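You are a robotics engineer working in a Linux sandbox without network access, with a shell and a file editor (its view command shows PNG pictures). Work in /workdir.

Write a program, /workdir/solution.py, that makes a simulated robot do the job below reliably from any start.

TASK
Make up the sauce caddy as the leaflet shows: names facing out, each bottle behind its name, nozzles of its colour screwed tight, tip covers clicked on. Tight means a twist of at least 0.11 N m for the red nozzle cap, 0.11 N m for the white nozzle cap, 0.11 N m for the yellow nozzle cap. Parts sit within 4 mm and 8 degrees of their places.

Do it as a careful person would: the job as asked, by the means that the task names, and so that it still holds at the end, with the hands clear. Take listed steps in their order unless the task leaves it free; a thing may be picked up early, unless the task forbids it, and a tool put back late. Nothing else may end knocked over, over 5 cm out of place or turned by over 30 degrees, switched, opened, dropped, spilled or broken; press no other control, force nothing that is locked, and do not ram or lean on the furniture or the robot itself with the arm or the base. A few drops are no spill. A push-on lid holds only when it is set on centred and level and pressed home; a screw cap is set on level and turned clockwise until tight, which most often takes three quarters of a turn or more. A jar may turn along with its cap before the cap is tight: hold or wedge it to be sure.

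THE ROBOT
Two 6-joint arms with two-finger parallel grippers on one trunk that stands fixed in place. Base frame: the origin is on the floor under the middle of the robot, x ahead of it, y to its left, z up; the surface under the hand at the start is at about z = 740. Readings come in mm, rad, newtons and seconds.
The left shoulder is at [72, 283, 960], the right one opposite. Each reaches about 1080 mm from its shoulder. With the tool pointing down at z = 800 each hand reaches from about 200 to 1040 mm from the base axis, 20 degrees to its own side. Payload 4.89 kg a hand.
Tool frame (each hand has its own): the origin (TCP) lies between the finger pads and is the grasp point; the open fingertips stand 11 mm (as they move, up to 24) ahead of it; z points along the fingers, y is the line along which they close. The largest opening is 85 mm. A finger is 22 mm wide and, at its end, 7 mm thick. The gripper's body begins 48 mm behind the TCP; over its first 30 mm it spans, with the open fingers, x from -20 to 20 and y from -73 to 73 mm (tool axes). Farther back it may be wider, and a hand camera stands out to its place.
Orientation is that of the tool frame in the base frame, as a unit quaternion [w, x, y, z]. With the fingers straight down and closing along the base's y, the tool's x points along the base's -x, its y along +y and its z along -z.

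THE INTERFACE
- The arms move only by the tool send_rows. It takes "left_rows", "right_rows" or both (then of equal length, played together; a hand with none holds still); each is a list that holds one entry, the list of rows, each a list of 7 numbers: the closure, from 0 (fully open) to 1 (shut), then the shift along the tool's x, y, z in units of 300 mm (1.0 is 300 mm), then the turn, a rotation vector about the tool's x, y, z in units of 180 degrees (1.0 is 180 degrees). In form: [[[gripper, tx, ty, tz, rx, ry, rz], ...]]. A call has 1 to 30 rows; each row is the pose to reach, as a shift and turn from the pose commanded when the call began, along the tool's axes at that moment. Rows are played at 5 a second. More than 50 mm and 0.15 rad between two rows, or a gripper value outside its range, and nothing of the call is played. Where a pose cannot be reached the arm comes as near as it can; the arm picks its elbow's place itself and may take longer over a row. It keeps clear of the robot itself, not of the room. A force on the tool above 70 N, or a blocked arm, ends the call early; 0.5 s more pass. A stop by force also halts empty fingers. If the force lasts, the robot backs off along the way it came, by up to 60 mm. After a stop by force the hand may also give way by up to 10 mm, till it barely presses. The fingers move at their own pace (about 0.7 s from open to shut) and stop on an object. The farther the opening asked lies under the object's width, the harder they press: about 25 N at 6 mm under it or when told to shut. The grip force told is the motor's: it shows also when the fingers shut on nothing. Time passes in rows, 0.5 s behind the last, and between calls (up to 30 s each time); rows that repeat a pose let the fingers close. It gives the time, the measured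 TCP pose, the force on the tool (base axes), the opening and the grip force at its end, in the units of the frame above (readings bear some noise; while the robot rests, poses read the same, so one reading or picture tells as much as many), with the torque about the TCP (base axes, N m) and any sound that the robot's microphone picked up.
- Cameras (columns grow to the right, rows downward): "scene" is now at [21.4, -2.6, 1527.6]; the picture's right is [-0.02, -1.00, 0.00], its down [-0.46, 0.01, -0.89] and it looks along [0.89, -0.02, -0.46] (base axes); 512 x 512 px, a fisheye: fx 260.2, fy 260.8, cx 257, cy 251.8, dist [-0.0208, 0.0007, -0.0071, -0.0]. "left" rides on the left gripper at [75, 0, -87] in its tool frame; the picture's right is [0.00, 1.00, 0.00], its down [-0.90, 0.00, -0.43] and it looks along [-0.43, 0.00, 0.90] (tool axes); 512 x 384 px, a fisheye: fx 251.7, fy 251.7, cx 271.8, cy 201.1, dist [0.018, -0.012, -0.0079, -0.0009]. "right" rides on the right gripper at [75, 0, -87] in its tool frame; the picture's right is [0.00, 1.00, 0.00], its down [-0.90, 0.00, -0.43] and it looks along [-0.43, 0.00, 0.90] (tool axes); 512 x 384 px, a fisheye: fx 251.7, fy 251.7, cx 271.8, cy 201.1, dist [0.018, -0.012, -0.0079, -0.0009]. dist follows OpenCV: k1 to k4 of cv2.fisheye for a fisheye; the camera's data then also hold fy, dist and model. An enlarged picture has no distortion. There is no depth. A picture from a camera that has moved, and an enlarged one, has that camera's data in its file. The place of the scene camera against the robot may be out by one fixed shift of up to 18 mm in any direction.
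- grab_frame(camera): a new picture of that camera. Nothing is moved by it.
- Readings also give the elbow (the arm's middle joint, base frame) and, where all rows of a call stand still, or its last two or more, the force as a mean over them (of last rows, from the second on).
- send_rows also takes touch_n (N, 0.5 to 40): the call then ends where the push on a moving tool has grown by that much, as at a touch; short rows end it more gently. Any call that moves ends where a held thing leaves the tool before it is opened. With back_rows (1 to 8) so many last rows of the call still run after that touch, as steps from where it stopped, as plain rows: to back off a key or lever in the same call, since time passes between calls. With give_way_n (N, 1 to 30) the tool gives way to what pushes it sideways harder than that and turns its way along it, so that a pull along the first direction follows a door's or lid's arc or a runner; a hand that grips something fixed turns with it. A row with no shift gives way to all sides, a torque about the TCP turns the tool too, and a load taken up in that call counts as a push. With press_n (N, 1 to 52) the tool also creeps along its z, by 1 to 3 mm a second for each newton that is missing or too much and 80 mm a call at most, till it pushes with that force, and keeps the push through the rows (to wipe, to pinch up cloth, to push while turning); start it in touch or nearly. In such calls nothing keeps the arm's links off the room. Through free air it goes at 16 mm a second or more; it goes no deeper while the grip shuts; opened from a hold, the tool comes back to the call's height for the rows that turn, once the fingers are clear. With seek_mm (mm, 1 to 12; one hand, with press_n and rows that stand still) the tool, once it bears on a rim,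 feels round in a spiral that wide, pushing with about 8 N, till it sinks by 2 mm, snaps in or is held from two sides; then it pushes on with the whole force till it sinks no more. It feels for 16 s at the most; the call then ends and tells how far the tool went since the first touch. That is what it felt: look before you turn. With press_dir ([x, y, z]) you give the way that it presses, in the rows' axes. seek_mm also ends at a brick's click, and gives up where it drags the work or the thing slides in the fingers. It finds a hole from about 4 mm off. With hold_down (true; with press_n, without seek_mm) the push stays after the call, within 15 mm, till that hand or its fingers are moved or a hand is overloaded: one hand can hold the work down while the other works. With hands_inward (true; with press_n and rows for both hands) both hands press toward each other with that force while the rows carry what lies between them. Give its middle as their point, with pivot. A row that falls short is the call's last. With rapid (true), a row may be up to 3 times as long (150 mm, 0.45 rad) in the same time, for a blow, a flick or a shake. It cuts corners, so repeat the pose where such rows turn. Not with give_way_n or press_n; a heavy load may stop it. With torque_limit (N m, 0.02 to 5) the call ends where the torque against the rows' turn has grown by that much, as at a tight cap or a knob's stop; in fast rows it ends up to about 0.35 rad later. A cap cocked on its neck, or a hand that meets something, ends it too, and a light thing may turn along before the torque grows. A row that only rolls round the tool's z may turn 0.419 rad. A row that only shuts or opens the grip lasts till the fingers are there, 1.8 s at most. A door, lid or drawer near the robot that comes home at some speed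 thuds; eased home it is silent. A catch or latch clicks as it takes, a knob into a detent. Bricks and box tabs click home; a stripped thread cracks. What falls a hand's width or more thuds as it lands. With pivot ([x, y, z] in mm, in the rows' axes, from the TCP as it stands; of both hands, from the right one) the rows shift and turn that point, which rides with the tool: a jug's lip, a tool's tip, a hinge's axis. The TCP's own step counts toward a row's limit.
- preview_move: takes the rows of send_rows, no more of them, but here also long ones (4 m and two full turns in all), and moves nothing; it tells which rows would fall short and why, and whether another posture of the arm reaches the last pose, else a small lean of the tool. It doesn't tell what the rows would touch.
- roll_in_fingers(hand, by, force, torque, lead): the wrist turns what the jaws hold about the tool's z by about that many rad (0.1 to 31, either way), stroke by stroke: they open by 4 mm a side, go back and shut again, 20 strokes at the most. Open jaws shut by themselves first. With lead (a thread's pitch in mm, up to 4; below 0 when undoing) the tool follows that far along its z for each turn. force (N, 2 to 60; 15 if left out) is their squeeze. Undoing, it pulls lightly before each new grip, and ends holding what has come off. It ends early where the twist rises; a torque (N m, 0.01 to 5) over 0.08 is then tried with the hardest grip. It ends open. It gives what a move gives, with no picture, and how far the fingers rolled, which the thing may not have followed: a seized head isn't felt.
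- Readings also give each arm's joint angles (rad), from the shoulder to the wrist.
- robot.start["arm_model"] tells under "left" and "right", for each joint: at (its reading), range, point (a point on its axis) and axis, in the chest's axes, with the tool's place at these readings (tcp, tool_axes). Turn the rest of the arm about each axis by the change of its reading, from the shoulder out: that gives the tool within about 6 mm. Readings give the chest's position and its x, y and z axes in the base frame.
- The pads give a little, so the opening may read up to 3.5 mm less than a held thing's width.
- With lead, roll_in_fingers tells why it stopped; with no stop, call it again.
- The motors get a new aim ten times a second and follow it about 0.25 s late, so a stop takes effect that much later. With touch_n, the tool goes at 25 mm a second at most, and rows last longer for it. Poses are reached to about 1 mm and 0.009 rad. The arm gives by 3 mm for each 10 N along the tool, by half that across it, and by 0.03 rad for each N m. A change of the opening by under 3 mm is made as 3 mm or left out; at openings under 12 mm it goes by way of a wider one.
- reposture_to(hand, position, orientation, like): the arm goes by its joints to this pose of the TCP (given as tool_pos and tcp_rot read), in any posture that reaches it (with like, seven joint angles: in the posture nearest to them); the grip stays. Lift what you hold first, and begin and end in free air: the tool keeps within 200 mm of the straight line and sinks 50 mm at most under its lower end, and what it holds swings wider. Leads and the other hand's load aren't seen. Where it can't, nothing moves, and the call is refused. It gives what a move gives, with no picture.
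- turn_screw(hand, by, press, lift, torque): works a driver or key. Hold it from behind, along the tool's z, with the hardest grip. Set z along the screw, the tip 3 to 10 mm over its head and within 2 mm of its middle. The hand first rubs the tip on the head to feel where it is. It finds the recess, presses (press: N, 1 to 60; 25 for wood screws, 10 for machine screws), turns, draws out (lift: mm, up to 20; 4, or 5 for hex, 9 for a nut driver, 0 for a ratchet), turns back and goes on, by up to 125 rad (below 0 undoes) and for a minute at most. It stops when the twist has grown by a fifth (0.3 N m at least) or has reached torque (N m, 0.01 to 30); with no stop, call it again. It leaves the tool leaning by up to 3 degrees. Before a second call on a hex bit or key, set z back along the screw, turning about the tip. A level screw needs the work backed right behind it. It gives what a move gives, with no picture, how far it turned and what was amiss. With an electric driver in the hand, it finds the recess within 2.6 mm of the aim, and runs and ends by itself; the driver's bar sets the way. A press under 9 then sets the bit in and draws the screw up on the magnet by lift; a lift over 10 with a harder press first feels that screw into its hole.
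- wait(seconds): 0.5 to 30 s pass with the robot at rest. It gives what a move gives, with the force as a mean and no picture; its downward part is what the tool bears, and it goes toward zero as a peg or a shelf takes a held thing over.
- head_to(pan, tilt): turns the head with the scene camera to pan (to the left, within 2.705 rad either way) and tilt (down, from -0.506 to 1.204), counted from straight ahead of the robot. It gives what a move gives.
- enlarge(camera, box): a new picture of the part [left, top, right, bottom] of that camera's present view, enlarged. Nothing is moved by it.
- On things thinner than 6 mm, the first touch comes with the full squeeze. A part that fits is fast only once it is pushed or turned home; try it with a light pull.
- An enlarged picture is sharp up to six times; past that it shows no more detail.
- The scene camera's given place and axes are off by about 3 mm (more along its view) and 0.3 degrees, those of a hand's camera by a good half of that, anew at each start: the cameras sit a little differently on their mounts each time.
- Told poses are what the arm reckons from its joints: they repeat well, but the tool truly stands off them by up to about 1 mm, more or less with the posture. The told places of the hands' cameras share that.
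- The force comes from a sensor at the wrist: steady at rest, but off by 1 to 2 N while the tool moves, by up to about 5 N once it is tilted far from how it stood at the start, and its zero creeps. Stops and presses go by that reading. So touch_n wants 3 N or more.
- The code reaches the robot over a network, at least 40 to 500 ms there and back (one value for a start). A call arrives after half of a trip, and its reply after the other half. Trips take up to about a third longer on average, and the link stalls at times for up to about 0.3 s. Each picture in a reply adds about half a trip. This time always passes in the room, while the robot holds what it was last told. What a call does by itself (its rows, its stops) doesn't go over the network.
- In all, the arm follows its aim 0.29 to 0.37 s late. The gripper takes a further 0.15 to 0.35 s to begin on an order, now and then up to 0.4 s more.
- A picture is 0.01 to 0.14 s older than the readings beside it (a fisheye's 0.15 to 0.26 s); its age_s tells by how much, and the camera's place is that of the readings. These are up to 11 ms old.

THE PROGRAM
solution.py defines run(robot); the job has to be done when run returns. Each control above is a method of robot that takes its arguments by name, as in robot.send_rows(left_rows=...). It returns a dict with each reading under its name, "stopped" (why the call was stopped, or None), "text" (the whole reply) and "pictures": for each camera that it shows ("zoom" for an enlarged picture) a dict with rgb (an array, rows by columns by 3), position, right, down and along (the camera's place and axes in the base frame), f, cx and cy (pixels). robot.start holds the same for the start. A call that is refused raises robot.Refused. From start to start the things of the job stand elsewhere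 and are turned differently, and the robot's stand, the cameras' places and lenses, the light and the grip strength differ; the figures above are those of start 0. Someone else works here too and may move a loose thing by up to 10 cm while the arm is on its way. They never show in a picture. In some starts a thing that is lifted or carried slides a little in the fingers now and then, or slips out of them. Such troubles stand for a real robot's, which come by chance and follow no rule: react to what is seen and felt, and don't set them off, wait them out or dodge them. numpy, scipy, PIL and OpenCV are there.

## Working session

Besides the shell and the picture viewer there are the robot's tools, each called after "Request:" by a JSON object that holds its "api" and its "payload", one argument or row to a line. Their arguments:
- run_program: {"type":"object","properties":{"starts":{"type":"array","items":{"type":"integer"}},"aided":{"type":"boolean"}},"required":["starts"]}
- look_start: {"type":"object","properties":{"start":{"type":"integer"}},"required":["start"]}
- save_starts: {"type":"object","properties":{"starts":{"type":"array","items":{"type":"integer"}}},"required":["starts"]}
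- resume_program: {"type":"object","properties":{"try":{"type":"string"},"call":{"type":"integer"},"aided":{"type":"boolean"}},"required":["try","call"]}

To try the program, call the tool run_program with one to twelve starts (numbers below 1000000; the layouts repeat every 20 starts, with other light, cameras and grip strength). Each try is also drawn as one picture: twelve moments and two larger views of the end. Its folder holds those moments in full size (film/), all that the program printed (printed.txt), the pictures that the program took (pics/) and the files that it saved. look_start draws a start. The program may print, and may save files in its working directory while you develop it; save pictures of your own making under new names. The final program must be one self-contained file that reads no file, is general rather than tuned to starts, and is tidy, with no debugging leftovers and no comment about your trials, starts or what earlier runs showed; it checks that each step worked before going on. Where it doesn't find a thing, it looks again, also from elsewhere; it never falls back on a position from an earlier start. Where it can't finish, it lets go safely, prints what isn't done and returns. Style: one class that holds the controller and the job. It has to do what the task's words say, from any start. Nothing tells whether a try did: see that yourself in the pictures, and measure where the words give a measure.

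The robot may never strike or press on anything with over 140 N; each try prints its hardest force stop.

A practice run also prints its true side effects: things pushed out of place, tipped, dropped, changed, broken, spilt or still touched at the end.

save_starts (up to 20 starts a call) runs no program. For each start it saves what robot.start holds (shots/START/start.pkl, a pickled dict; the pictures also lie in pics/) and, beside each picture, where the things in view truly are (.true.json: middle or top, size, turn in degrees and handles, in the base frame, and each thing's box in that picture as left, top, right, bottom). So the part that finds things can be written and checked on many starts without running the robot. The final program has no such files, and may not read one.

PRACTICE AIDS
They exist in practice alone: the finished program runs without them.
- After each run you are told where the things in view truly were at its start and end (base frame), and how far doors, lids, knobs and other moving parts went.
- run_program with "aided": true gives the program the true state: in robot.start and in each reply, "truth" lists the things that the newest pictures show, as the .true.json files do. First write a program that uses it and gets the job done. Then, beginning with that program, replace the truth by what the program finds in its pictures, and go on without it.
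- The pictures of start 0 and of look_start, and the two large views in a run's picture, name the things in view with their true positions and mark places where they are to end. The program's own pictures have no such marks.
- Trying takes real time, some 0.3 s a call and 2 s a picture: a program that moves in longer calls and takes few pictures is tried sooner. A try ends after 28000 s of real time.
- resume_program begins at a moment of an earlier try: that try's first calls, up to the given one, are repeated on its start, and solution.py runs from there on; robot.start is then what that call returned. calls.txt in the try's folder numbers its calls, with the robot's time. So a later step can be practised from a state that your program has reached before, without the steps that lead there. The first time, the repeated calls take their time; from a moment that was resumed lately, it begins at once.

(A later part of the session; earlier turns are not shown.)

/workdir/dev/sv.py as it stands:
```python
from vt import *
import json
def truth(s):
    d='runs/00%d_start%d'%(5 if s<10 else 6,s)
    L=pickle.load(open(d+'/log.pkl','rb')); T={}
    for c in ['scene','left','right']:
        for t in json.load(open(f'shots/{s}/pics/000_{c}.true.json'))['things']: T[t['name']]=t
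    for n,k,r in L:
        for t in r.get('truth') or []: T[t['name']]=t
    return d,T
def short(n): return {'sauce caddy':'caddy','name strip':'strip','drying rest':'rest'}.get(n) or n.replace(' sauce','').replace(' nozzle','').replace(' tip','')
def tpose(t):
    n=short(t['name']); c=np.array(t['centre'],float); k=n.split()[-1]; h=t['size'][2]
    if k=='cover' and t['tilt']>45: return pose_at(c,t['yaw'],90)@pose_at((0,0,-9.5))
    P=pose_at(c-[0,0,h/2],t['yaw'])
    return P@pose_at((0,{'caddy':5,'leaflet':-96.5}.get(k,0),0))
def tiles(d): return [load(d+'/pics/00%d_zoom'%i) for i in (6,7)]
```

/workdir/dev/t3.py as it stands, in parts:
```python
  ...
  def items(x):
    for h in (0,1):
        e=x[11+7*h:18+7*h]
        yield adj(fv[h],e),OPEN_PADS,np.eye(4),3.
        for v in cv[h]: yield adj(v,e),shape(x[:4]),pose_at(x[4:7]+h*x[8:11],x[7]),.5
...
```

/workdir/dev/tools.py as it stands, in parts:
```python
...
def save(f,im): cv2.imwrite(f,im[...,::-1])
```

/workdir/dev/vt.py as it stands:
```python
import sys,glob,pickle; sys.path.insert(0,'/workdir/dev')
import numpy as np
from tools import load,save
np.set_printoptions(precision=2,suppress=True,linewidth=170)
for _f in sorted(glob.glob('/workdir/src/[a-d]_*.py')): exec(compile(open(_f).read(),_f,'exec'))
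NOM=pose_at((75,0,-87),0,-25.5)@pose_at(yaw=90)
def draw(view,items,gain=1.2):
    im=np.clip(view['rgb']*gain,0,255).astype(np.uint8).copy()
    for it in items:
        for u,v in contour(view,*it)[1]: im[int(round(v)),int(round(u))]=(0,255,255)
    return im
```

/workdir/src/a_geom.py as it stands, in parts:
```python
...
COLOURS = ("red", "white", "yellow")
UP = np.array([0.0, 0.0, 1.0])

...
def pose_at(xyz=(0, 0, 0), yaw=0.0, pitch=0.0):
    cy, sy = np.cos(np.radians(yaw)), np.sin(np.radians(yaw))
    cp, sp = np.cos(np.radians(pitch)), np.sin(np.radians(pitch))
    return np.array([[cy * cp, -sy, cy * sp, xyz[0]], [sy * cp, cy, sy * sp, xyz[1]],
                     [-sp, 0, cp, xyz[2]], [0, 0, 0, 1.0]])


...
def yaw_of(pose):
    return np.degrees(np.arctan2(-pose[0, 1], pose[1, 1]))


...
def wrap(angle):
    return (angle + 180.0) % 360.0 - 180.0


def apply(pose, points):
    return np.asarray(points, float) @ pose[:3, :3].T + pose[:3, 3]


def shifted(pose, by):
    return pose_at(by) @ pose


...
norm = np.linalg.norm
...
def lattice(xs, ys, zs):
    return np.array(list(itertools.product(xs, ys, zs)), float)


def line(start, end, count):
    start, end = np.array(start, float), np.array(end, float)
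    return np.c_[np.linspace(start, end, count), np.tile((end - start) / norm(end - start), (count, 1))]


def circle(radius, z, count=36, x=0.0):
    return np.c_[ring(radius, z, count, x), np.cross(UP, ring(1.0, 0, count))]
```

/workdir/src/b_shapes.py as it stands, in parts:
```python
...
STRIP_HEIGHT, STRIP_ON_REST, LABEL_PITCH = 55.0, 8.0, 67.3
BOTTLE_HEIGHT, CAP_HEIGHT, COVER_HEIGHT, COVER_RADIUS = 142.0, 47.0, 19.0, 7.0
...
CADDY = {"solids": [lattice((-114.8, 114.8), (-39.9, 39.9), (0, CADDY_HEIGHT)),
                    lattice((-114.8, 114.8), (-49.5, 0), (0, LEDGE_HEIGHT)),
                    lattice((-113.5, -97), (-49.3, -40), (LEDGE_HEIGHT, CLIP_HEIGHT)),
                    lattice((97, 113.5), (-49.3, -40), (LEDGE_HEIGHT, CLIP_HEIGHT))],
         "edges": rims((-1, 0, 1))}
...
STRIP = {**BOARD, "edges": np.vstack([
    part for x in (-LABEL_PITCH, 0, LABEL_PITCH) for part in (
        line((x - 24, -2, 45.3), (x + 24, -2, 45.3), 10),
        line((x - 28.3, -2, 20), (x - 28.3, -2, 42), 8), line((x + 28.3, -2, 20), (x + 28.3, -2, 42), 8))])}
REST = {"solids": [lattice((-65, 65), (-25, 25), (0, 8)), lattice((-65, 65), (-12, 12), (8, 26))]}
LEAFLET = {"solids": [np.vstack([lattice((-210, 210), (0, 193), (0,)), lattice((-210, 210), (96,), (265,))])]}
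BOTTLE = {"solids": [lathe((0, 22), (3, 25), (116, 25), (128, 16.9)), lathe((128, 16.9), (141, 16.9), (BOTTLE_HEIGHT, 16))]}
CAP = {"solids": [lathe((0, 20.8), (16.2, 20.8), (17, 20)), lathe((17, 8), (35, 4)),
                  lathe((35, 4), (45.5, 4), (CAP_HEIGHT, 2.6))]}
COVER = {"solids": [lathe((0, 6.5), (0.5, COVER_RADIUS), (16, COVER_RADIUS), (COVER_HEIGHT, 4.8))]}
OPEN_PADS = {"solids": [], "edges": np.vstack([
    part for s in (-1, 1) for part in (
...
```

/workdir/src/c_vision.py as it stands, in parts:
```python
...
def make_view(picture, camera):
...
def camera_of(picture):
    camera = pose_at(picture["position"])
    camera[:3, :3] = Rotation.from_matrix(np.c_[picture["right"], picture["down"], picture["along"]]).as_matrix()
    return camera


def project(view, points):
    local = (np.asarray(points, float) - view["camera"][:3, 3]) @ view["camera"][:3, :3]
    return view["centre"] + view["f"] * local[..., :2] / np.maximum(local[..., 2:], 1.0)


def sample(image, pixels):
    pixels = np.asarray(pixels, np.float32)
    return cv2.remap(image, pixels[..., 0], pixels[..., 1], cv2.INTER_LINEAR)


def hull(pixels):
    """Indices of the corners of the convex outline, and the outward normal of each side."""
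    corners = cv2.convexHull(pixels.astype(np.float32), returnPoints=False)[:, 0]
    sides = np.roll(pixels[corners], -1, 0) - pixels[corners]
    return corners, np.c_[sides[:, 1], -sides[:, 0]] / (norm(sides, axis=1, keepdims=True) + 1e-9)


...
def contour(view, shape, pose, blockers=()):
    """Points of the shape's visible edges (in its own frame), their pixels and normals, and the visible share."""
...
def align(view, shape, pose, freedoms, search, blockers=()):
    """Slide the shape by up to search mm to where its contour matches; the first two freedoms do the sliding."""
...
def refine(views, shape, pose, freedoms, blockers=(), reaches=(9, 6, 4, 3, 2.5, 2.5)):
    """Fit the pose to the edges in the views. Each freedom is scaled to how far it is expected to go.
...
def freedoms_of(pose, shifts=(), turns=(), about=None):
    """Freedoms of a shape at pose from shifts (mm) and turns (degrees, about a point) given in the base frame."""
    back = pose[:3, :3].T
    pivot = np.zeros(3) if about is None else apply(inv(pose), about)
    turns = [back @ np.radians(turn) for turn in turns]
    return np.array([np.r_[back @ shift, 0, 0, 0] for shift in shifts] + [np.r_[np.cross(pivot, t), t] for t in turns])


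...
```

```bash
cd /workdir; cat > src/d_find.py <<'E'

# ------------------------------------------------------------------ finding things by their colour

def join_views(views):
    """One wide view from neighbouring views of one camera."""
    camera = pose_at(views[0]["camera"][:3, 3])
    camera[:3, :3] = Rotation.from_matrix([view["camera"][:3, :3] for view in views]).mean().as_matrix()
    wide = {"camera": camera, "f": views[0]["f"], "centre": np.array([600.0, 290.0])}
    rays = cast(wide, np.dstack(np.meshgrid(np.arange(1200.0), np.arange(580.0))))
    for key in ("rgb", "tones"):
        wide[key] = np.zeros((580, 1200, 3), np.float32)
    for view in views:
        pixels = project(view, camera[:3, 3] + 1000 * rays)
        inside = ((pixels > 0) & (pixels < np.array(view["rgb"].shape[1::-1]) - 1)).all(2)
        for key in ("rgb", "tones"):
            wide[key][inside] = sample(view[key], pixels)[inside]
    return wide


def cast(view, pixels):
    local = (np.asarray(pixels, float) - view["centre"]) / view["f"]
    return local @ view["camera"][:3, :2].T + view["camera"][:3, 2]


def land(view, pixels, height):
    """Where the rays through the pixels reach a height."""
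    rays, eye = cast(view, pixels), view["camera"][:3, 3]
    return eye + rays * (height - eye[2]) / np.minimum(rays[..., 2:], -1e-3)


def on_worktop(points):
    return (points[..., 0] > 350) & (points[..., 0] < 1200) & (np.abs(points[..., 1]) < 700)


def silhouette(view, solids, grow=0):
    mask = np.zeros(view["rgb"].shape[:2], np.uint8)
    for solid in solids:
        if ((solid - view["camera"][:3, 3]) @ view["camera"][:3, 2]).min() > 5:
            pixels = project(view, solid)
            corners = np.round(pixels[hull(pixels)[0]]).astype(np.int32)
            cv2.fillConvexPoly(mask, corners, 1)
            if grow:
                cv2.polylines(mask, [corners], True, 1, 2 * grow)
    return mask > 0


def tints(view):
    """A mask for each colour, judged against the grey of the worktop."""
    if "tints" not in view:
        rgb = view["rgb"]
        rows, columns = np.mgrid[:rgb.shape[0]:4, :rgb.shape[1]:4]
        spots, few = land(view, np.dstack([columns, rows]), TABLE), rgb[::4, ::4]
        grey = on_worktop(spots) & (few.min(2) > 0.6 * few.max(2)) & (few.mean(2) > 40)
        grey &= (spots[..., 0] > 550) & (spots[..., 0] < 1050) | (view["camera"][0, 3] > 200)
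        rgb = (rgb + 1) / (np.median(few[grey], 0) if grey.any() else 100.0)
        hues = {"red": (0.36, 0.33), "yellow": (0.82, 0.25), "wood": (0.78, 0.56), "grey": (1.0, 0.95)}
        nearest = np.argmin([norm(rgb[..., 1:] / rgb[..., :1] - hue, axis=2) for hue in hues.values()], 0)
        masks, light = {name: nearest == k for k, name in enumerate(hues)}, rgb.mean(2)
        masks["white"] = masks["grey"] & (light > 1.3)
        masks["dark"] = masks["grey"] & (light < 0.6)
        masks["grey"] &= ~masks["white"] & ~masks["dark"]
        view["tints"] = masks
    return view["tints"]


def spot(view, shape, stances, inside, outside, region):
    """The pose on the worktop, and its score, where evidence lies best just inside and outside the contour.

    The stances are the poses that the shape may have at the origin; region tells where to try them.
    """
    corners, best = np.vstack(shape["solids"]), (0.0, None)
    middle = (corners.min(0) + corners.max(0)) / 2
    height = TABLE + apply(stances[0], middle)[2]
    reach = int(view["f"] / 16)
    pad = 2 * reach
    inner, outer = np.pad(inside, pad), np.pad(outside, pad)

    def attempt(stance, place):
        pose = shifted(stance, place - apply(stance, middle))
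        _, pixels, normals, seen = contour(view, shape, pose)
        if seen < 0.4:
            return 0.0, None
        margin = np.clip(0.07 * np.ptp(pixels, axis=0).min(), 1.2, 6)
        score = sum(image[v - reach:v + reach + 1, u - reach:u + reach + 1]
                    for image, side in ((inner, -margin), (outer, margin))
                    for u, v in np.round(pixels + side * normals + pad).astype(int))
        row, column = np.unravel_index(cv2.GaussianBlur(score, (0, 0), 1).argmax(), score.shape)
        return score[row, column] / len(pixels), land(view, project(view, place) + (column - reach, row - reach), height)

    pixels = np.argwhere(inside > 0.5)[:, ::-1]
    pixels = pixels[region(land(view, pixels, height))]
    cells, counts = np.unique(pixels // int(1.5 * reach), axis=0, return_counts=True)
    tried = [(*attempt(stance, place), k) for cell in cells[counts > 8]
             for place in [land(view, pixels[(pixels // int(1.5 * reach) == cell).all(1)].mean(0), height)]
             for k, stance in enumerate(stances)]
    for score, place, k in sorted(tried, key=lambda attempted: -attempted[0])[:8]:
        if score > 0:
            score, place = attempt(stances[k], place)
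        if score > best[0] and region(place):
            best = score, shifted(stances[k], place - apply(stances[k], middle))
    return best[1], best[0]


def detect(view, name, hidden=(), region=on_worktop):
    """Pose and score of the named thing in the view. Pixels of the hidden solids are no evidence."""
    colour, _, kind = name.rpartition(" ")
    masks, free = tints(view), ~silhouette(view, hidden, 3)
    own = sum(masks[tint] for tint in {"caddy": ["wood"], "leaflet": ["white"], "strip": COLOURS}.get(kind, [colour]))
    inside, outside = own - 0.5 * masks["grey"], -1.5 * own
    shape, stances = {"solids": SHAPES[kind]["solids"]}, [np.eye(4)]
    if kind == "leaflet":
        shape, stances = LEAFLET_FOOT, [pose_at(yaw=yaw) for yaw in range(-126, -53, 4)]
    elif kind == "strip":
        shape, stances = LABELS, [pose_at((0, 0, STRIP_ON_REST), yaw) for yaw in range(-150, -29, 5)]
        inside, outside = 0.6 * own - masks["grey"], 0.4 * masks["dark"] - 0.5 * own
    elif kind == "caddy":
        stances = [pose_at(yaw=yaw) for yaw in range(0, 360, 6)]
    elif kind == "cover":
        stances += [pose_at((0, 0, COVER_RADIUS), yaw, 90) for yaw in range(0, 180, 20)]
    return spot(view, shape, stances, np.float32(inside * free), np.float32(outside * free), region)
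E
python - <<'E'
s=open('/workdir/src/b_shapes.py').read()
s=s.replace('''BOTTLE = {''','''LEAFLET_FOOT = {"solids": [np.vstack([lattice((-210, 210), (0,), (0,)), lattice((-210, 210), (33,), (90,))])]}
LABELS = {"solids": [lattice((x - 28.3, x + 28.3), (-2,), (17, 45.3)) for x in (-LABEL_PITCH, 0, LABEL_PITCH)]}
BOTTLE = {''',1)
s=s.replace('''OPEN_PADS =''','''SHAPES = {"caddy": CADDY, "strip": STRIP, "rest": REST, "leaflet": LEAFLET, "bottle": BOTTLE, "cap": CAP, "cover": COVER}
OPEN_PADS =''',1)
open('/workdir/src/b_shapes.py','w').write(s)
s=open('/workdir/src/a_geom.py').read()
s=s.replace('UP = np.array','TABLE = 740.0\nUP = np.array')
open('/workdir/src/a_geom.py','w').write(s)
E
cat > dev/t_det.py <<'E'
from sv import *
import time
ims=[]
for s in map(int,sys.argv[1:]):
    d,T=truth(s); T={short(n):t for n,t in T.items()}
    t0=time.time()
    v=join_views([make_view(p,camera_of(p)) for p in tiles(d)])
    hid=[]; out=[]; items=[]; ref=None
    for n in ['leaflet','strip','caddy']+[c+' '+k for k in('bottle','cap','cover') for c in COLOURS]:
        P,sc=detect(v,n,hid); k=n.split()[-1]
        if P is None: out.append(n+' NONE'); continue
        if sc>0.3: hid+=[apply(P,c) for c in SHAPES[k]['solids']]; items.append((SHAPES[k],P))
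        mid=(0,0,9.5 if k=='cover' else 0)
        e=apply(P,mid)[:2]-apply(tpose(T[n]),mid)[:2] if n in T else np.full(2,np.nan)
        out.append('%s %.2f(%.0f,%.0f%s)'%(n[0]+k[:3],sc,*e,' y%.0f'%wrap(yaw_of(P)-T[n]['yaw']) if ' ' not in n and n in T else ''))
    print(s,*out,'%.1fs'%(time.time()-t0))
    save('v/det%d.png'%s,draw(v,items))
E
python dev/t_det.py $(seq 0 19)
```

```text
/workdir/src/c_vision.py:73: RuntimeWarning: Mean of empty slice.
  return points[seen], pixels[seen], normals[seen], seen.mean()
numpy/_core/_methods.py:144: RuntimeWarning: invalid value encountered in scalar divide
  ret = ret.dtype.type(ret / rcount)
Traceback (most recent call last):
  File "/workdir/dev/t_det.py", line 10, in <module>
    P,sc=detect(v,n,hid); k=n.split()[-1]
         ~~~~~~^^^^^^^^^
  File "/workdir/src/d_find.py", line 120, in detect
    return spot(view, shape, stances, np.float32(inside * free), np.float32(outside * free), region)
  File "/workdir/src/d_find.py", line 93, in spot
    tried = [(*attempt(stance, place), k) for cell in cells[counts > 8]
               ~~~~~~~^^^^^^^^^^^^^^^
  File "/workdir/src/d_find.py", line 83, in attempt
    margin = np.clip(0.07 * np.ptp(pixels, axis=0).min(), 1.2, 6)
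                            ~~~~~~^^^^^^^^^^^^^^^^
ValueError: zero-size array to reduction operation maximum which has no identity
```

```bash
cd /workdir; sed -i 's/normals\[seen\], seen.mean()/normals[seen], seen.sum() \/ max(1, len(seen))/' src/c_vision.py; python dev/t_det.py $(seq 0 19)
```

```text
0 llea 0.25(9,-2 y-3) sstr 0.46(2,-2 y-5) ccad 1.00(4,0 y-2) rbot 1.00(6,9) wbot 0.89(11,6) ybot 1.00(7,6) rcap 0.45(6,-3) wcap 0.45(8,-7) ycap 1.00(4,-6) rcov 0.94(0,-2) wcov 0.75(386,-269) ycov 0.94(0,-2) 7.3s
1 llea 0.22(nan,nan) sstr 0.44(-7,1 y6) ccad 0.93(-7,-1 y-2) rbot 1.00(-7,1) wbot 0.56(-4,-0) ybot 0.95(-3,3) rcap 1.00(-4,-0) wcap 0.54(-4,-2) ycap 1.00(-5,1) rcov 0.93(-10,2) wcov 1.00(-6,0) ycov 0.85(474,-102) 7.5s
2 llea 0.22(15,-17 y-1) sstr 0.52(2,-14 y-4) ccad 0.92(6,-8 y2) rbot 1.00(8,-5) wbot 0.58(12,-10) ybot 0.96(7,-7) rcap 1.00(1,-14) wcap 0.53(8,-14) ycap 1.00(3,-15) rcov 0.87(2,-16) wcov 1.00(7,-13) ycov 0.93(4,-15) 7.8s
3 llea 0.26(19,-12 y0) sstr 0.42(9,-13 y4) ccad 0.94(7,-7 y-2) rbot 1.00(13,1) wbot 0.69(15,-4) ybot 1.00(16,-2) rcap 1.00(4,-12) wcap 0.70(10,-7) ycap 0.87(11,-12) rcov 0.76(3,-10) wcov 0.62(444,-156) ycov 0.93(7,-11) 7.4s
4 llea 0.24(19,-8 y0) sstr 0.43(4,-7 y-5) ccad 0.93(7,-4 y-3) rbot 1.00(9,2) wbot 0.62(12,1) ybot 0.99(10,-2) rcap 1.00(9,-9) wcap 0.62(16,-8) ycap 1.00(5,-8) rcov 0.86(3,-9) wcov 0.64(-408,-461) ycov 0.73(257,31) 6.6s
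5 llea 0.24(nan,nan) sstr 0.40(22,-8 y5) ccad 0.89(20,-7 y-3) rbot 1.00(16,-1) wbot 0.57(25,-4) ybot 0.99(18,-2) rcap 1.00(18,-10) wcap 0.50(22,-17) ycap 0.61(18,-5) rcov 0.93(22,-12) wcov 0.54(20,-9) ycov 1.00(22,-10) 7.8s
6 llea 0.19(nan,nan) sstr 0.57(11,-5 y-7) ccad 0.93(6,1 y1) rbot 1.00(11,9) wbot 0.66(19,8) ybot 1.00(12,4) rcap 1.00(11,-4) wcap 0.56(14,-8) ycap 0.86(15,3) rcov 1.00(11,-5) wcov 0.85(347,130) ycov 1.00(10,-6) 7.3s
7 llea 0.23(nan,nan) sstr 0.60(-382,739 y-35) ccad 0.92(11,4 y-5) rbot 1.00(10,11) wbot 0.62(13,13) ybot 0.96(12,12) rcap 1.00(10,7) wcap 0.56(15,5) ycap 1.00(11,6) rcov 0.93(13,5) wcov 1.00(10,5) ycov 0.86(11,4) 8.3s
8 llea 0.19(nan,nan) sstr 0.58(13,-6 y-4) ccad 0.99(14,-3 y-1) rbot 1.00(20,-0) wbot 0.55(22,-4) ybot 1.00(19,-3) rcap 1.00(16,-4) wcap 0.61(15,-6) ycap 1.00(14,-4) rcov 0.85(11,-6) wcov 0.73(239,-200) ycov 0.86(13,-6) 6.7s
9 llea 0.25(nan,nan) sstr 0.47(4,-11 y5) ccad 0.99(3,-13 y-5) rbot 1.00(3,-10) wbot 0.61(6,-8) ybot 0.99(5,-10) rcap 1.00(5,-11) wcap 0.65(7,-13) ycap 0.90(3,-11) rcov 0.93(4,-9) wcov 0.38(304,-193) ycov 0.92(3,-10) 8.0s
10 llea 0.22(nan,nan) sstr 0.54(3,-5 y-5) ccad 0.94(3,-4 y-1) rbot 1.00(8,-3) wbot 0.54(9,-4) ybot 0.95(8,-2) rcap 1.00(3,-7) wcap 0.62(7,-6) ycap 0.97(4,-3) rcov 0.86(-0,-3) wcov 0.89(3,-4) ycov 0.73(1,-3) 7.0s
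11 llea 0.24(nan,nan) sstr 0.63(0,-1 y-6) ccad 0.93(-1,-6 y-6) rbot 1.00(0,0) wbot 0.45(4,-0) ybot 0.92(1,-0) rcap 1.00(-0,-3) wcap 0.58(5,-5) ycap 0.91(2,-4) rcov 0.73(363,181) wcov 0.75(406,-281) ycov 0.73(328,62) 6.7s
12 llea 0.24(nan,nan) sstr 0.66(4,3 y-5) ccad 0.98(10,6 y179) rbot 1.00(10,5) wbot 0.62(11,2) ybot 1.00(8,3) rcap 1.00(7,2) wcap 0.57(8,-1) ycap 1.00(6,1) rcov 0.93(5,3) wcov 0.89(8,0) ycov 0.86(6,2) 7.7s
13 llea 0.17(7,2 y-6) sstr 0.49(6,-5 y4) ccad 0.95(4,-1 y4) rbot 1.00(4,1) wbot 0.66(10,1) ybot 1.00(3,-1) rcap 1.00(6,-4) wcap 0.47(6,-9) ycap 1.00(4,-4) rcov 0.93(5,-5) wcov 0.50(322,-362) ycov 0.77(5,-6) 6.6s
14 llea 0.41(-625,-170 y28) sstr 0.45(-4,-8 y6) ccad 0.94(-4,-8 y-5) rbot 1.00(-3,-5) wbot 0.52(1,-6) ybot 0.97(-3,-4) rcap 1.00(-3,-10) wcap 0.66(1,-10) ycap 0.94(-3,-8) rcov 0.73(242,76) wcov 0.62(343,984) ycov 0.92(-3,-7) 7.7s
15 llea 0.25(nan,nan) sstr 0.50(-2,5 y6) ccad 0.96(-1,3 y-1) rbot 0.99(4,4) wbot 0.57(2,2) ybot 0.97(1,3) rcap 1.00(2,3) wcap 0.43(3,2) ycap 1.00(2,3) rcov 0.81(-0,5) wcov 0.59(441,-23) ycov 0.93(-0,3) 6.9s
16 llea 0.21(14,-1 y0) sstr 0.45(11,-2 y-7) ccad 0.98(7,-0 y1) rbot 1.00(9,3) wbot 0.59(14,-0) ybot 1.00(10,1) rcap 1.00(11,-3) wcap 0.50(622,-37) ycap 1.00(7,-1) rcov 0.87(10,-3) wcov 1.00(443,-242) ycov 1.00(8,-2) 9.0s
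17 llea 0.23(nan,nan) sstr 0.48(-6,8 y7) ccad 0.94(-10,8 y-0) rbot 1.00(-3,10) wbot 0.70(19,14) ybot 0.38(-8,7) rcap 0.93(-5,7) wcap 0.83(-3,4) ycap 1.00(-5,5) rcov 0.92(-7,5) wcov 1.00(-6,6) ycov 0.79(-7,6) 6.4s
18 llea 0.24(nan,nan) sstr 0.46(10,2 y-7) ccad 0.93(12,2 y-2) rbot 1.00(13,6) wbot 0.60(17,5) ybot 0.96(11,6) rcap 1.00(12,0) wcap 0.66(16,-3) ycap 0.59(12,2) rcov 0.93(11,0) wcov 0.89(11,-1) ycov 0.77(10,2) 6.3s
19 llea 0.15(nan,nan) sstr 0.56(9,-10 y-7) ccad 0.99(8,-6 y-3) rbot 1.00(15,-6) wbot 0.62(17,-7) ybot 0.75(16,-8) rcap 1.00(9,-10) wcap 0.56(12,-15) ycap 0.86(11,-11) rcov 0.93(10,-10) wcov 0.65(323,-477) ycov 0.79(10,-9) 6.9s
```

```bash
cd /workdir; python - <<'E'
s=open('/workdir/src/b_shapes.py').read()
a=s.index('LEAFLET_FOOT'); b=s.index('LABELS =')
s=s[:a]+'''LEAFLET_FOOT = {"solids": [], "edges": np.vstack([
    line((190, 0, 0), (-190, 0, 0), 24), line((-210, 3, 8), (-210, 25, 69), 12), line((210, 25, 69), (210, 3, 8), 12)])}
'''+s[b:]
open('/workdir/src/b_shapes.py','w').write(s)
s=open('/workdir/src/d_find.py').read()
s=s.replace('''    return (points[..., 0] > 350) & (points[..., 0] < 1200) & (np.abs(points[..., 1]) < 700)''',
'''    ahead, aside = points[..., 0], np.abs(points[..., 1])
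    return (ahead > 330) & (ahead < 1200) & (aside < np.minimum(680, ahead + 120))''')
s=s.replace('''        masks["white"] = masks["grey"] & (light > 1.3)
        masks["dark"] = masks["grey"] & (light < 0.6)
        masks["grey"] &= ~masks["white"] & ~masks["dark"]
''','''        masks["white"] = masks["grey"] * np.clip((light - 1.15) / 0.2, 0, 1)
        masks["dark"] = masks["grey"] * np.clip((0.7 - light) / 0.2, 0, 1)
        masks["grey"] = masks["grey"] - masks["white"] - masks["dark"]
''')
s=s.replace('''    corners, best = np.vstack(shape["solids"]), (0.0, None)
''','''    corners, best = np.vstack(shape["solids"] or [shape["edges"][:, :3]]), (0.0, None)
''')
s=s.replace('''        score = sum(image[v - reach:v + reach + 1, u - reach:u + reach + 1]
                    for image, side in ((inner, -margin), (outer, margin))
                    for u, v in np.round(pixels + side * normals + pad).astype(int))
''','''        depths = np.resize([margin, 3 * margin], (len(pixels), 1))
        score = sum(image[v - reach:v + reach + 1, u - reach:u + reach + 1]
                    for image, side in ((inner, -depths), (outer, margin))
                    for u, v in np.round(pixels + side * normals + pad).astype(int))
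''')
s=s.replace("margin = np.clip(0.07 * np.ptp(pixels, axis=0).min(), 1.2, 6)","margin = np.clip(0.07 * np.ptp(pixels, axis=0).min(), 1.2, view[\"f\"] / 300)")
open('/workdir/src/d_find.py','w').write(s)
E
python dev/t_det.py $(seq 0 19)
```

```text
0 llea 0.82(8,-0 y-3) sstr 0.42(4,-3 y-5) ccad 0.79(7,4 y178) rbot 0.95(5,8) wbot 0.87(9,6) ybot 0.94(4,5) rcap 0.41(6,-4) wcap 0.70(5,-5) ycap 0.97(3,-5) rcov 1.00(0,-2) wcov 0.85(6,-3) ycov 0.94(0,-2) 5.3s
1 llea 0.89(nan,nan) sstr 0.39(-8,2 y-4) ccad 0.95(-6,-1 y-2) rbot 0.96(-7,-0) wbot 0.72(0,2) ybot 0.91(-3,3) rcap 1.00(-4,-0) wcap 0.74(-4,-2) ycap 1.00(-5,1) rcov 0.93(-10,2) wcov 0.99(-6,0) ycov 0.87(-9,1) 4.7s
2 llea 0.73(7,-14 y-1) sstr 0.44(5,-15 y-9) ccad 0.84(5,-13 y2) rbot 0.94(5,-6) wbot 0.79(15,-10) ybot 0.93(6,-8) rcap 1.00(3,-14) wcap 0.70(10,-14) ycap 0.97(3,-15) rcov 1.00(2,-16) wcov 1.00(6,-14) ycov 0.93(4,-15) 5.1s
3 llea 0.64(15,-12 y0) sstr 0.37(17,-17 y-1) ccad 0.81(10,-7 y-2) rbot 0.94(13,1) wbot 0.81(13,-4) ybot 0.96(16,-2) rcap 1.00(4,-14) wcap 0.87(8,-7) ycap 0.90(12,-12) rcov 0.88(3,-9) wcov 0.77(8,-10) ycov 0.93(7,-11) 5.4s
4 llea 0.64(12,-5 y-4) sstr 0.38(1,-5 y10) ccad 0.72(7,-4 y3) rbot 0.96(9,2) wbot 0.82(13,1) ybot 0.97(10,-2) rcap 0.96(10,-8) wcap 0.82(17,-9) ycap 0.97(5,-8) rcov 0.93(3,-9) wcov 0.32(370,820) ycov 0.77(6,-8) 4.7s
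5 llea 0.62(nan,nan) sstr 0.37(21,-9 y-5) ccad 0.72(18,-7 y3) rbot 0.95(14,-2) wbot 0.65(29,-4) ybot 0.96(15,-2) rcap 0.94(18,-10) wcap 0.79(22,-16) ycap 0.66(25,-7) rcov 0.93(22,-12) wcov 0.66(22,-9) ycov 1.00(22,-10) 5.0s
6 llea 0.61(nan,nan) sstr 0.47(15,-6 y-7) ccad 0.81(9,3 y1) rbot 0.97(9,8) wbot 0.78(14,5) ybot 0.97(12,5) rcap 0.97(10,-5) wcap 0.78(15,-8) ycap 0.82(12,2) rcov 1.00(11,-5) wcov 0.80(14,-3) ycov 1.00(10,-6) 4.9s
7 llea 0.62(nan,nan) sstr 0.41(11,8 y10) ccad 0.92(10,8 y1) rbot 0.97(11,12) wbot 0.64(20,17) ybot 0.94(10,11) rcap 1.00(10,7) wcap 0.83(14,4) ycap 1.00(10,7) rcov 0.93(13,7) wcov 1.00(10,5) ycov 0.93(11,4) 5.8s
8 llea 0.42(nan,nan) sstr 0.48(14,-5 y-9) ccad 0.92(15,-5 y-1) rbot 0.95(17,-3) wbot 0.66(31,-0) ybot 0.93(19,-3) rcap 0.94(13,-4) wcap 0.84(17,-7) ycap 1.00(14,-4) rcov 0.92(11,-6) wcov 0.73(21,-5) ycov 0.93(13,-6) 4.9s
9 llea 0.96(nan,nan) sstr 0.43(-2,-9 y10) ccad 0.92(3,-12 y1) rbot 0.94(3,-10) wbot 0.74(9,-8) ybot 0.94(5,-10) rcap 0.97(4,-12) wcap 0.84(8,-13) ycap 0.91(3,-11) rcov 0.93(4,-9) wcov 0.76(5,-12) ycov 1.00(3,-10) 4.9s
10 llea 0.69(nan,nan) sstr 0.41(1,-4 y5) ccad 0.94(6,-4 y-1) rbot 0.96(8,-3) wbot 0.63(12,-4) ybot 0.95(7,-1) rcap 0.96(2,-5) wcap 0.84(9,-6) ycap 0.97(2,-3) rcov 0.93(2,-3) wcov 0.98(3,-4) ycov 0.93(3,-4) 4.3s
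11 llea 0.83(nan,nan) sstr 0.49(2,-2 y-6) ccad 0.92(2,-1 y0) rbot 0.91(-2,-0) wbot 0.62(7,0) ybot 0.92(1,-0) rcap 0.97(-0,-5) wcap 0.80(5,-6) ycap 0.88(2,-4) rcov 0.86(0,-2) wcov 0.84(7,-5) ycov 0.71(1,-1) 4.3s
12 llea 0.97(nan,nan) sstr 0.53(4,1 y-5) ccad 0.91(7,1 y-1) rbot 0.91(8,3) wbot 0.72(19,5) ybot 0.93(7,2) rcap 0.97(5,2) wcap 0.76(8,-1) ycap 0.97(6,1) rcov 1.00(5,3) wcov 0.98(5,0) ycov 1.00(6,2) 5.3s
13 llea 0.68(12,-5 y-2) sstr 0.37(3,-4 y9) ccad 0.65(3,-3 y-2) rbot 0.94(2,1) wbot 0.82(10,1) ybot 0.95(3,-1) rcap 0.97(6,-4) wcap 0.75(9,-12) ycap 0.97(4,-4) rcov 1.00(5,-5) wcov 0.75(9,-7) ycov 0.86(4,-5) 4.6s
14 llea 0.74(12,-10 y-4) sstr 0.49(-5,-6 y-4) ccad 0.88(-2,-7 y1) rbot 0.97(-3,-4) wbot 0.70(5,-6) ybot 0.97(-2,-3) rcap 0.97(-1,-10) wcap 0.82(0,-11) ycap 0.97(-3,-8) rcov 0.85(-5,-7) wcov 0.77(-1,-8) ycov 0.92(-3,-7) 5.1s
15 llea 0.96(nan,nan) sstr 0.42(79,-75 y56) ccad 0.94(1,3 y-1) rbot 0.90(2,3) wbot 0.62(2,2) ybot 0.91(0,3) rcap 0.97(2,2) wcap 0.74(5,1) ycap 1.00(2,3) rcov 0.94(-0,5) wcov 0.73(1,2) ycov 0.93(-0,3) 5.0s
16 llea 0.73(18,-1 y0) sstr 0.44(12,-2 y-7) ccad 0.76(5,-0 y1) rbot 0.90(6,2) wbot 0.71(17,-0) ybot 0.95(11,1) rcap 1.00(11,-3) wcap 0.67(15,-10) ycap 1.00(7,-1) rcov 0.93(10,-3) wcov 0.91(14,-2) ycov 1.00(8,-2) 5.9s
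17 llea 0.91(nan,nan) sstr 0.41(-12,9 y12) ccad 0.94(-5,6 y-0) rbot 0.96(-3,10) wbot 0.76(10,13) ybot 0.39(-5,9) rcap 0.89(-5,7) wcap 0.88(-5,5) ycap 0.97(-7,6) rcov 0.93(-7,5) wcov 1.00(-6,6) ycov 0.93(-7,6) 4.5s
18 llea 0.95(nan,nan) sstr 0.50(12,2 y-7) ccad 0.83(12,2 y-2) rbot 0.94(11,5) wbot 0.77(18,4) ybot 0.93(11,6) rcap 0.97(11,1) wcap 0.82(15,-3) ycap 0.74(12,5) rcov 1.00(11,0) wcov 0.89(11,1) ycov 0.92(10,2) 3.9s
19 llea 0.65(nan,nan) sstr 0.40(-1,-7 y-2) ccad 0.65(13,-9 y-3) rbot 0.95(15,-6) wbot 0.78(20,-6) ybot 0.72(13,-9) rcap 0.97(9,-10) wcap 0.80(14,-17) ycap 0.90(11,-11) rcov 1.00(10,-10) wcov 0.76(13,-11) ycov 0.86(10,-9) 4.6s
```

```bash
cd /workdir; python - <<'E'
import sys; sys.path.insert(0,'dev')
from sv import *
out=[]
for s in (0,3,15):
    d,T=truth(s); T={short(n):t for n,t in T.items()}
    v=join_views([make_view(p,camera_of(p)) for p in tiles(d)])
    P=tpose(T['strip']); fr=freedoms_of(P,5*np.eye(3)[:2],[UP]); P,_=align(v,STRIP,P,fr,22); P,q=refine([v],STRIP,P,fr); print(q)
    m=tints(v); u,w=project(v,P[:3,3]).astype(int)
    c=np.dstack([m['red']+m['yellow']+m['white']+.5*m['wood'],m['yellow']+m['white']+.3*m['wood'],m['white']+m['dark']])*200+m['grey'][...,None]*80
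    for im in (v['rgb'],c):
        z=cv2.resize(np.clip(im[w-45:w+25,u-90:u+90],0,255).astype(np.uint8),None,fx=4,fy=4,interpolation=cv2.INTER_NEAREST)
        for a,b in (contour(v,LABELS,P)[1]-(u-90,w-45)+.5)*4: cv2.circle(z,(int(a),int(b)),1,(0,255,0),-1)
        out.append(z)
save('v/m.png',np.vstack([np.hstack(out[i:i+2]) for i in (0,2,4)]))
E
```

```text
0.9526315789473684
0.8031088082901554
0.9047619047619048
```

View /workdir/v/m.png

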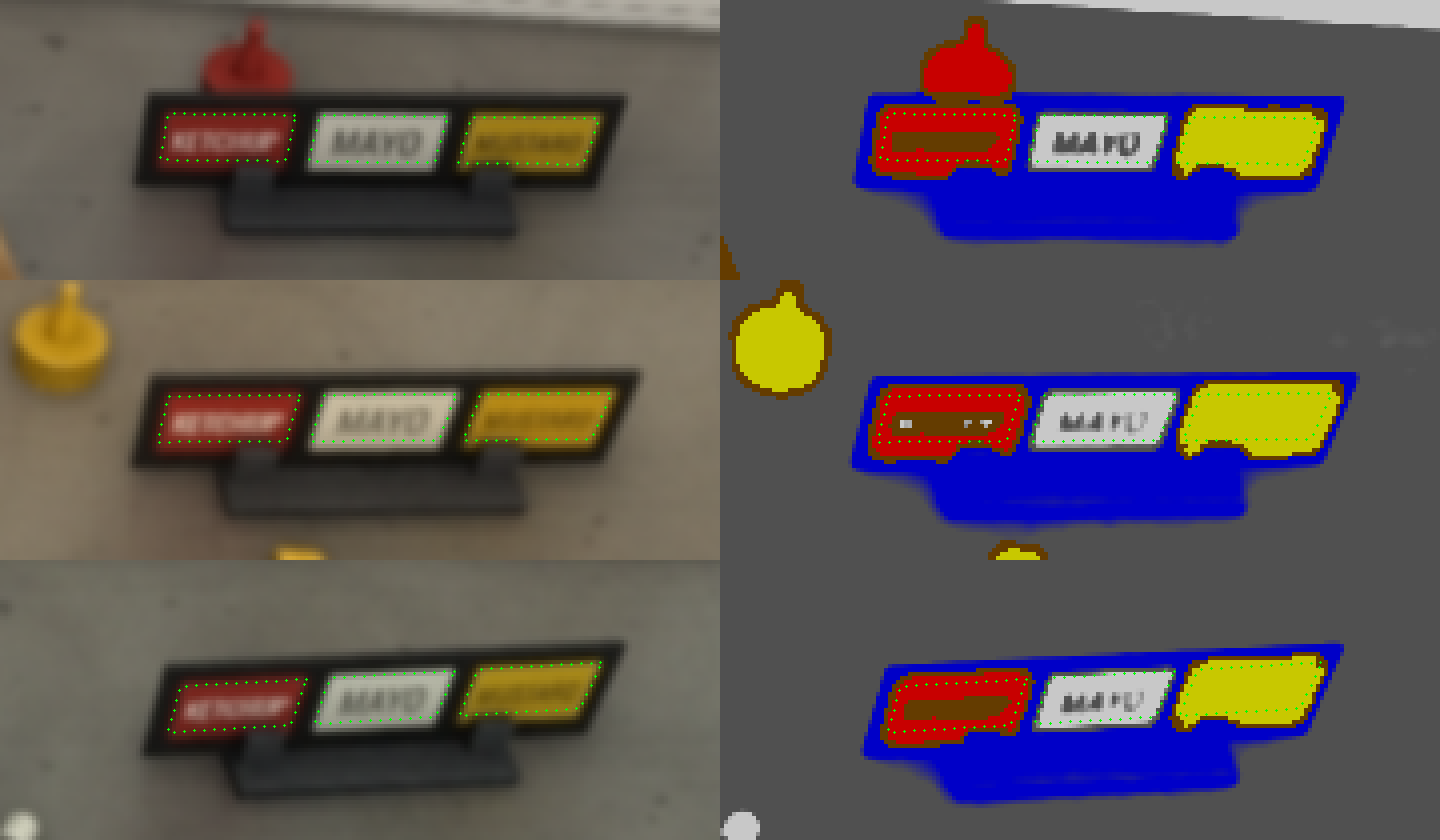

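```bash
cd /workdir; python - <<'E'
s=open('/workdir/src/d_find.py').read()
s=s.replace('''        masks["dark"] = masks["grey"] * np.clip((0.7 - light) / 0.2, 0, 1)
        masks["grey"] = masks["grey"] - masks["white"] - masks["dark"]
''','''        masks["dark"] = np.clip((0.85 - rgb.max(2)) / 0.25, 0, 1)
        masks["grey"] = masks["grey"] * (1 - masks["white"] - masks["dark"])
''')
s=s.replace('''        inside, outside = 0.6 * own - masks["grey"], 0.4 * masks["dark"] - 0.5 * own''',
'''        inside, outside = 0.5 * (own - masks["dark"] - masks["grey"]), 1.2 * masks["dark"] - 0.6''')
open('/workdir/src/d_find.py','w').write(s)
s=open('/workdir/src/b_shapes.py').read()
s=s.replace('(-2,), (17, 45.3))','(-2,), (11.5, 45.3))')
open('/workdir/src/b_shapes.py','w').write(s)
E
python dev/t_det.py $(seq 0 19) | cut -c1-75
```

```text
0 llea 0.82(8,-0 y-3) strip NONE ccad 0.78(7,3 y178) rbot 0.95(5,8) wbot 0.
1 llea 0.89(nan,nan) strip NONE ccad 0.91(-6,-1 y-2) rbot 0.96(-7,-0) wbot 
2 llea 0.73(7,-14 y-1) strip NONE ccad 0.84(5,-13 y2) rbot 0.94(5,-6) wbot 
3 llea 0.64(15,-12 y0) strip NONE ccad 0.82(10,-7 y-2) rbot 0.94(13,1) wbot
4 llea 0.64(12,-5 y-4) strip NONE ccad 0.72(7,-4 y3) rbot 0.96(9,2) wbot 0.
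5 llea 0.62(nan,nan) strip NONE ccad 0.72(18,-7 y3) rbot 0.95(14,-2) wbot 0
6 llea 0.61(nan,nan) strip NONE ccad 0.81(9,3 y1) rbot 0.97(9,8) wbot 0.78(
7 llea 0.62(nan,nan) strip NONE ccad 0.92(10,8 y1) rbot 0.97(11,12) wbot 0.
8 llea 0.42(nan,nan) strip NONE ccad 0.92(15,-5 y-1) rbot 0.95(17,-3) wbot 
9 llea 0.96(nan,nan) strip NONE ccad 0.93(3,-12 y1) rbot 0.94(3,-10) wbot 0
10 llea 0.69(nan,nan) strip NONE ccad 0.94(6,-4 y-1) rbot 0.96(8,-3) wbot 0
11 llea 0.83(nan,nan) strip NONE ccad 0.93(2,-1 y0) rbot 0.91(-2,-0) wbot 0
12 llea 0.97(nan,nan) strip NONE ccad 0.91(7,1 y-1) rbot 0.91(8,3) wbot 0.7
13 llea 0.68(12,-5 y-2) strip NONE ccad 0.65(3,-3 y-2) rbot 0.94(2,1) wbot 
14 llea 0.75(12,-10 y-4) strip NONE ccad 0.89(-2,-7 y1) rbot 0.97(-3,-4) wb
15 llea 0.96(nan,nan) strip NONE ccad 0.94(1,3 y-1) rbot 0.90(2,3) wbot 0.6
16 llea 0.73(18,-1 y0) strip NONE ccad 0.77(5,-0 y1) rbot 0.90(6,2) wbot 0.
17 llea 0.91(nan,nan) strip NONE ccad 0.94(-5,6 y-0) rbot 0.96(-3,10) wbot 
18 llea 0.95(nan,nan) strip NONE ccad 0.83(12,2 y-2) rbot 0.94(11,5) wbot 0
19 llea 0.65(nan,nan) strip NONE ccad 0.65(13,-9 y-3) rbot 0.95(15,-6) wbot
```

```bash
cd /workdir; python - <<'E'
s=open('/workdir/src/d_find.py').read()
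s=s.replace('np.argwhere(inside > 0.5)','np.argwhere(inside > 0.4)')
s=s.replace('''margin = np.clip(0.07 * np.ptp(pixels, axis=0).min(), 1.2, view["f"] / 300)''','''margin = 0.6 + 1.6 * view["f"] / norm(place - view["camera"][:3, 3])''')
s=s.replace("[margin, 3 * margin]","[margin, 2.5 * margin]")
open('/workdir/src/d_find.py','w').write(s)
E
python dev/t_det.py $(seq 0 19) | sed 's/([-0-9,]*)//g'
```

```text
0 llea 0.56(8,0 y-3) sstr 1.02(6,-3 y0) ccad 0.70(8,2 y178) rbot 0.93 wbot 0.81 ybot 0.90 rcap 0.41 wcap 0.59 ycap 1.00 rcov 1.00 wcov 0.94 ycov 1.00 5.2s
1 llea 0.73(nan,nan) sstr 1.04(-5,-1 y1) ccad 0.88(-7,-1 y-2) rbot 0.89 wbot 0.58 ybot 0.88 rcap 1.00 wcap 0.70 ycap 1.00 rcov 1.00 wcov 1.00 ycov 0.87 4.6s
2 llea 0.61(10,-17 y-1) sstr 0.85(8,-17 y1) ccad 0.74(4,-14 y2) rbot 0.88 wbot 0.63 ybot 0.89 rcap 1.00 wcap 0.65 ycap 1.00 rcov 1.00 wcov 1.00 ycov 1.00 6.4s
3 llea 0.62(17,-9 y0) sstr 0.88(11,-13 y-1) ccad 0.68(9,-7 y-2) rbot 0.90 wbot 0.72 ybot 0.93 rcap 1.00 wcap 0.86 ycap 0.93 rcov 1.00 wcov 0.85 ycov 1.00 6.4s
4 llea 0.61(16,-14 y0) sstr 1.02(8,-11 y0) ccad 0.53(8,-4 y3) rbot 0.92 wbot 0.68 ybot 0.91 rcap 1.00 wcap 0.82 ycap 1.00 rcov 1.00 wcov 0.33 ycov 0.85 5.6s
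5 llea 0.57(nan,nan) sstr 0.98(25,-11 y0) ccad 0.58(18,-7 y3) rbot 0.93 wbot 0.60 ybot 0.92 rcap 1.00 wcap 0.70 ycap 0.61 rcov 0.93 wcov 0.75 ycov 1.00 5.8s
6 llea 0.61(nan,nan) sstr 0.84(15,-5 y-2) ccad 0.78(9,-3 y1) rbot 0.92 wbot 0.63 ybot 0.93 rcap 1.00 wcap 0.76 ycap 0.86 rcov 1.00 wcov 0.80 ycov 1.00 5.6s
7 llea 0.55(nan,nan) sstr 1.01(16,7 y0) ccad 0.81(10,9 y1) rbot 0.92 wbot 0.59 ybot 0.90 rcap 1.00 wcap 0.82 ycap 1.00 rcov 1.00 wcov 1.00 ycov 1.00 6.3s
8 llea 0.61(nan,nan) sstr 0.42(16,-7 y1) ccad 0.89(16,-4 y-1) rbot 0.89 wbot 0.56 ybot 0.88 rcap 1.00 wcap 0.82 ycap 0.94 rcov 0.92 wcov 0.90 ycov 1.00 5.3s
9 llea 0.89(nan,nan) sstr 0.96(5,-11 y0) ccad 0.93(4,-11 y1) rbot 0.89 wbot 0.60 ybot 0.86 rcap 1.00 wcap 0.83 ycap 0.90 rcov 1.00 wcov 0.97 ycov 1.00 6.1s
10 llea 0.61(nan,nan) sstr 0.99(5,-6 y0) ccad 0.94(4,-3 y-1) rbot 0.90 wbot 0.60 ybot 0.89 rcap 0.97 wcap 0.75 ycap 0.91 rcov 1.00 wcov 1.00 ycov 1.00 5.4s
11 llea 0.81(nan,nan) sstr 0.96(5,-4 y-1) ccad 0.91(2,-1 y0) rbot 0.87 wbot 0.53 ybot 0.89 rcap 0.92 wcap 0.74 ycap 0.85 rcov 0.93 wcov 0.86 ycov 0.79 5.2s
12 llea 0.87(nan,nan) sstr 1.00(8,2 y0) ccad 0.85(7,1 y-1) rbot 0.89 wbot 0.63 ybot 0.86 rcap 1.00 wcap 0.72 ycap 0.97 rcov 1.00 wcov 1.00 ycov 1.00 5.9s
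13 llea 0.53(13,-16 y2) sstr 0.90(8,-5 y-1) ccad 0.48(2,-3 y-2) rbot 0.90 wbot 0.69 ybot 0.91 rcap 1.00 wcap 0.55 ycap 1.00 rcov 1.00 wcov 0.86 ycov 0.92 5.0s
14 llea 0.59(12,-9 y-4) sstr 0.75(-2,-8 y1) ccad 0.84(-3,-7 y1) rbot 0.93 wbot 0.59 ybot 0.90 rcap 0.97 wcap 0.76 ycap 0.94 rcov 0.92 wcov 0.74 ycov 1.00 6.0s
15 llea 0.79(nan,nan) sstr 1.02(1,3 y1) ccad 0.95(-0,3 y-1) rbot 0.87 wbot 0.62 ybot 0.89 rcap 0.95 wcap 0.64 ycap 1.00 rcov 1.00 wcov 0.85 ycov 0.94 5.5s
16 llea 0.62(18,-5 y0) sstr 0.89(14,-4 y3) ccad 0.72(1,-1 y1) rbot 0.84 wbot 0.62 ybot 0.90 rcap 0.97 wcap 0.48 ycap 1.00 rcov 1.00 wcov 0.97 ycov 1.00 6.6s
17 llea 0.73(nan,nan) sstr 0.90(-3,6 y2) ccad 0.88(-5,6 y-0) rbot 0.91 wbot 0.63 ybot 0.39 rcap 0.93 wcap 0.90 ycap 0.97 rcov 0.93 wcov 1.00 ycov 0.93 4.8s
18 llea 0.70(nan,nan) sstr 0.91(14,1 y-2) ccad 0.71(12,3 y-2) rbot 0.90 wbot 0.64 ybot 0.88 rcap 1.00 wcap 0.80 ycap 0.70 rcov 1.00 wcov 0.99 ycov 0.92 4.3s
19 llea 0.73(nan,nan) sstr 0.87(14,-12 y-2) ccad 0.46(13,-9 y-3) rbot 0.94 wbot 0.66 ybot 0.68 rcap 1.00 wcap 0.62 ycap 0.93 rcov 1.00 wcov 0.85 ycov 1.00 5.2s
```

```bash
cd /workdir; python - <<'E'
import sys; sys.path.insert(0,'dev')
from sv import *
out=[]
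for s in (13,19,4):
    d,T=truth(s); T={short(n):t for n,t in T.items()}
    v=join_views([make_view(p,camera_of(p)) for p in tiles(d)])
    P=tpose(T['caddy'])
    m=tints(v); u,w=project(v,P[:3,3]).astype(int)
    c=np.dstack([m['red']+m['yellow']+m['white']+.5*m['wood'],m['yellow']+m['white']+.3*m['wood'],m['white']+m['dark']])*200+m['grey'][...,None]*80
    out.append(np.vstack([cv2.resize(np.clip(im[w-110:w+90,u-200:u+130],0,255).astype(np.uint8),None,fx=1.5,fy=1.5) for im in (v['rgb'],c)]))
save('v/m.png',np.hstack(out))
E
```

```text
(no output)
```

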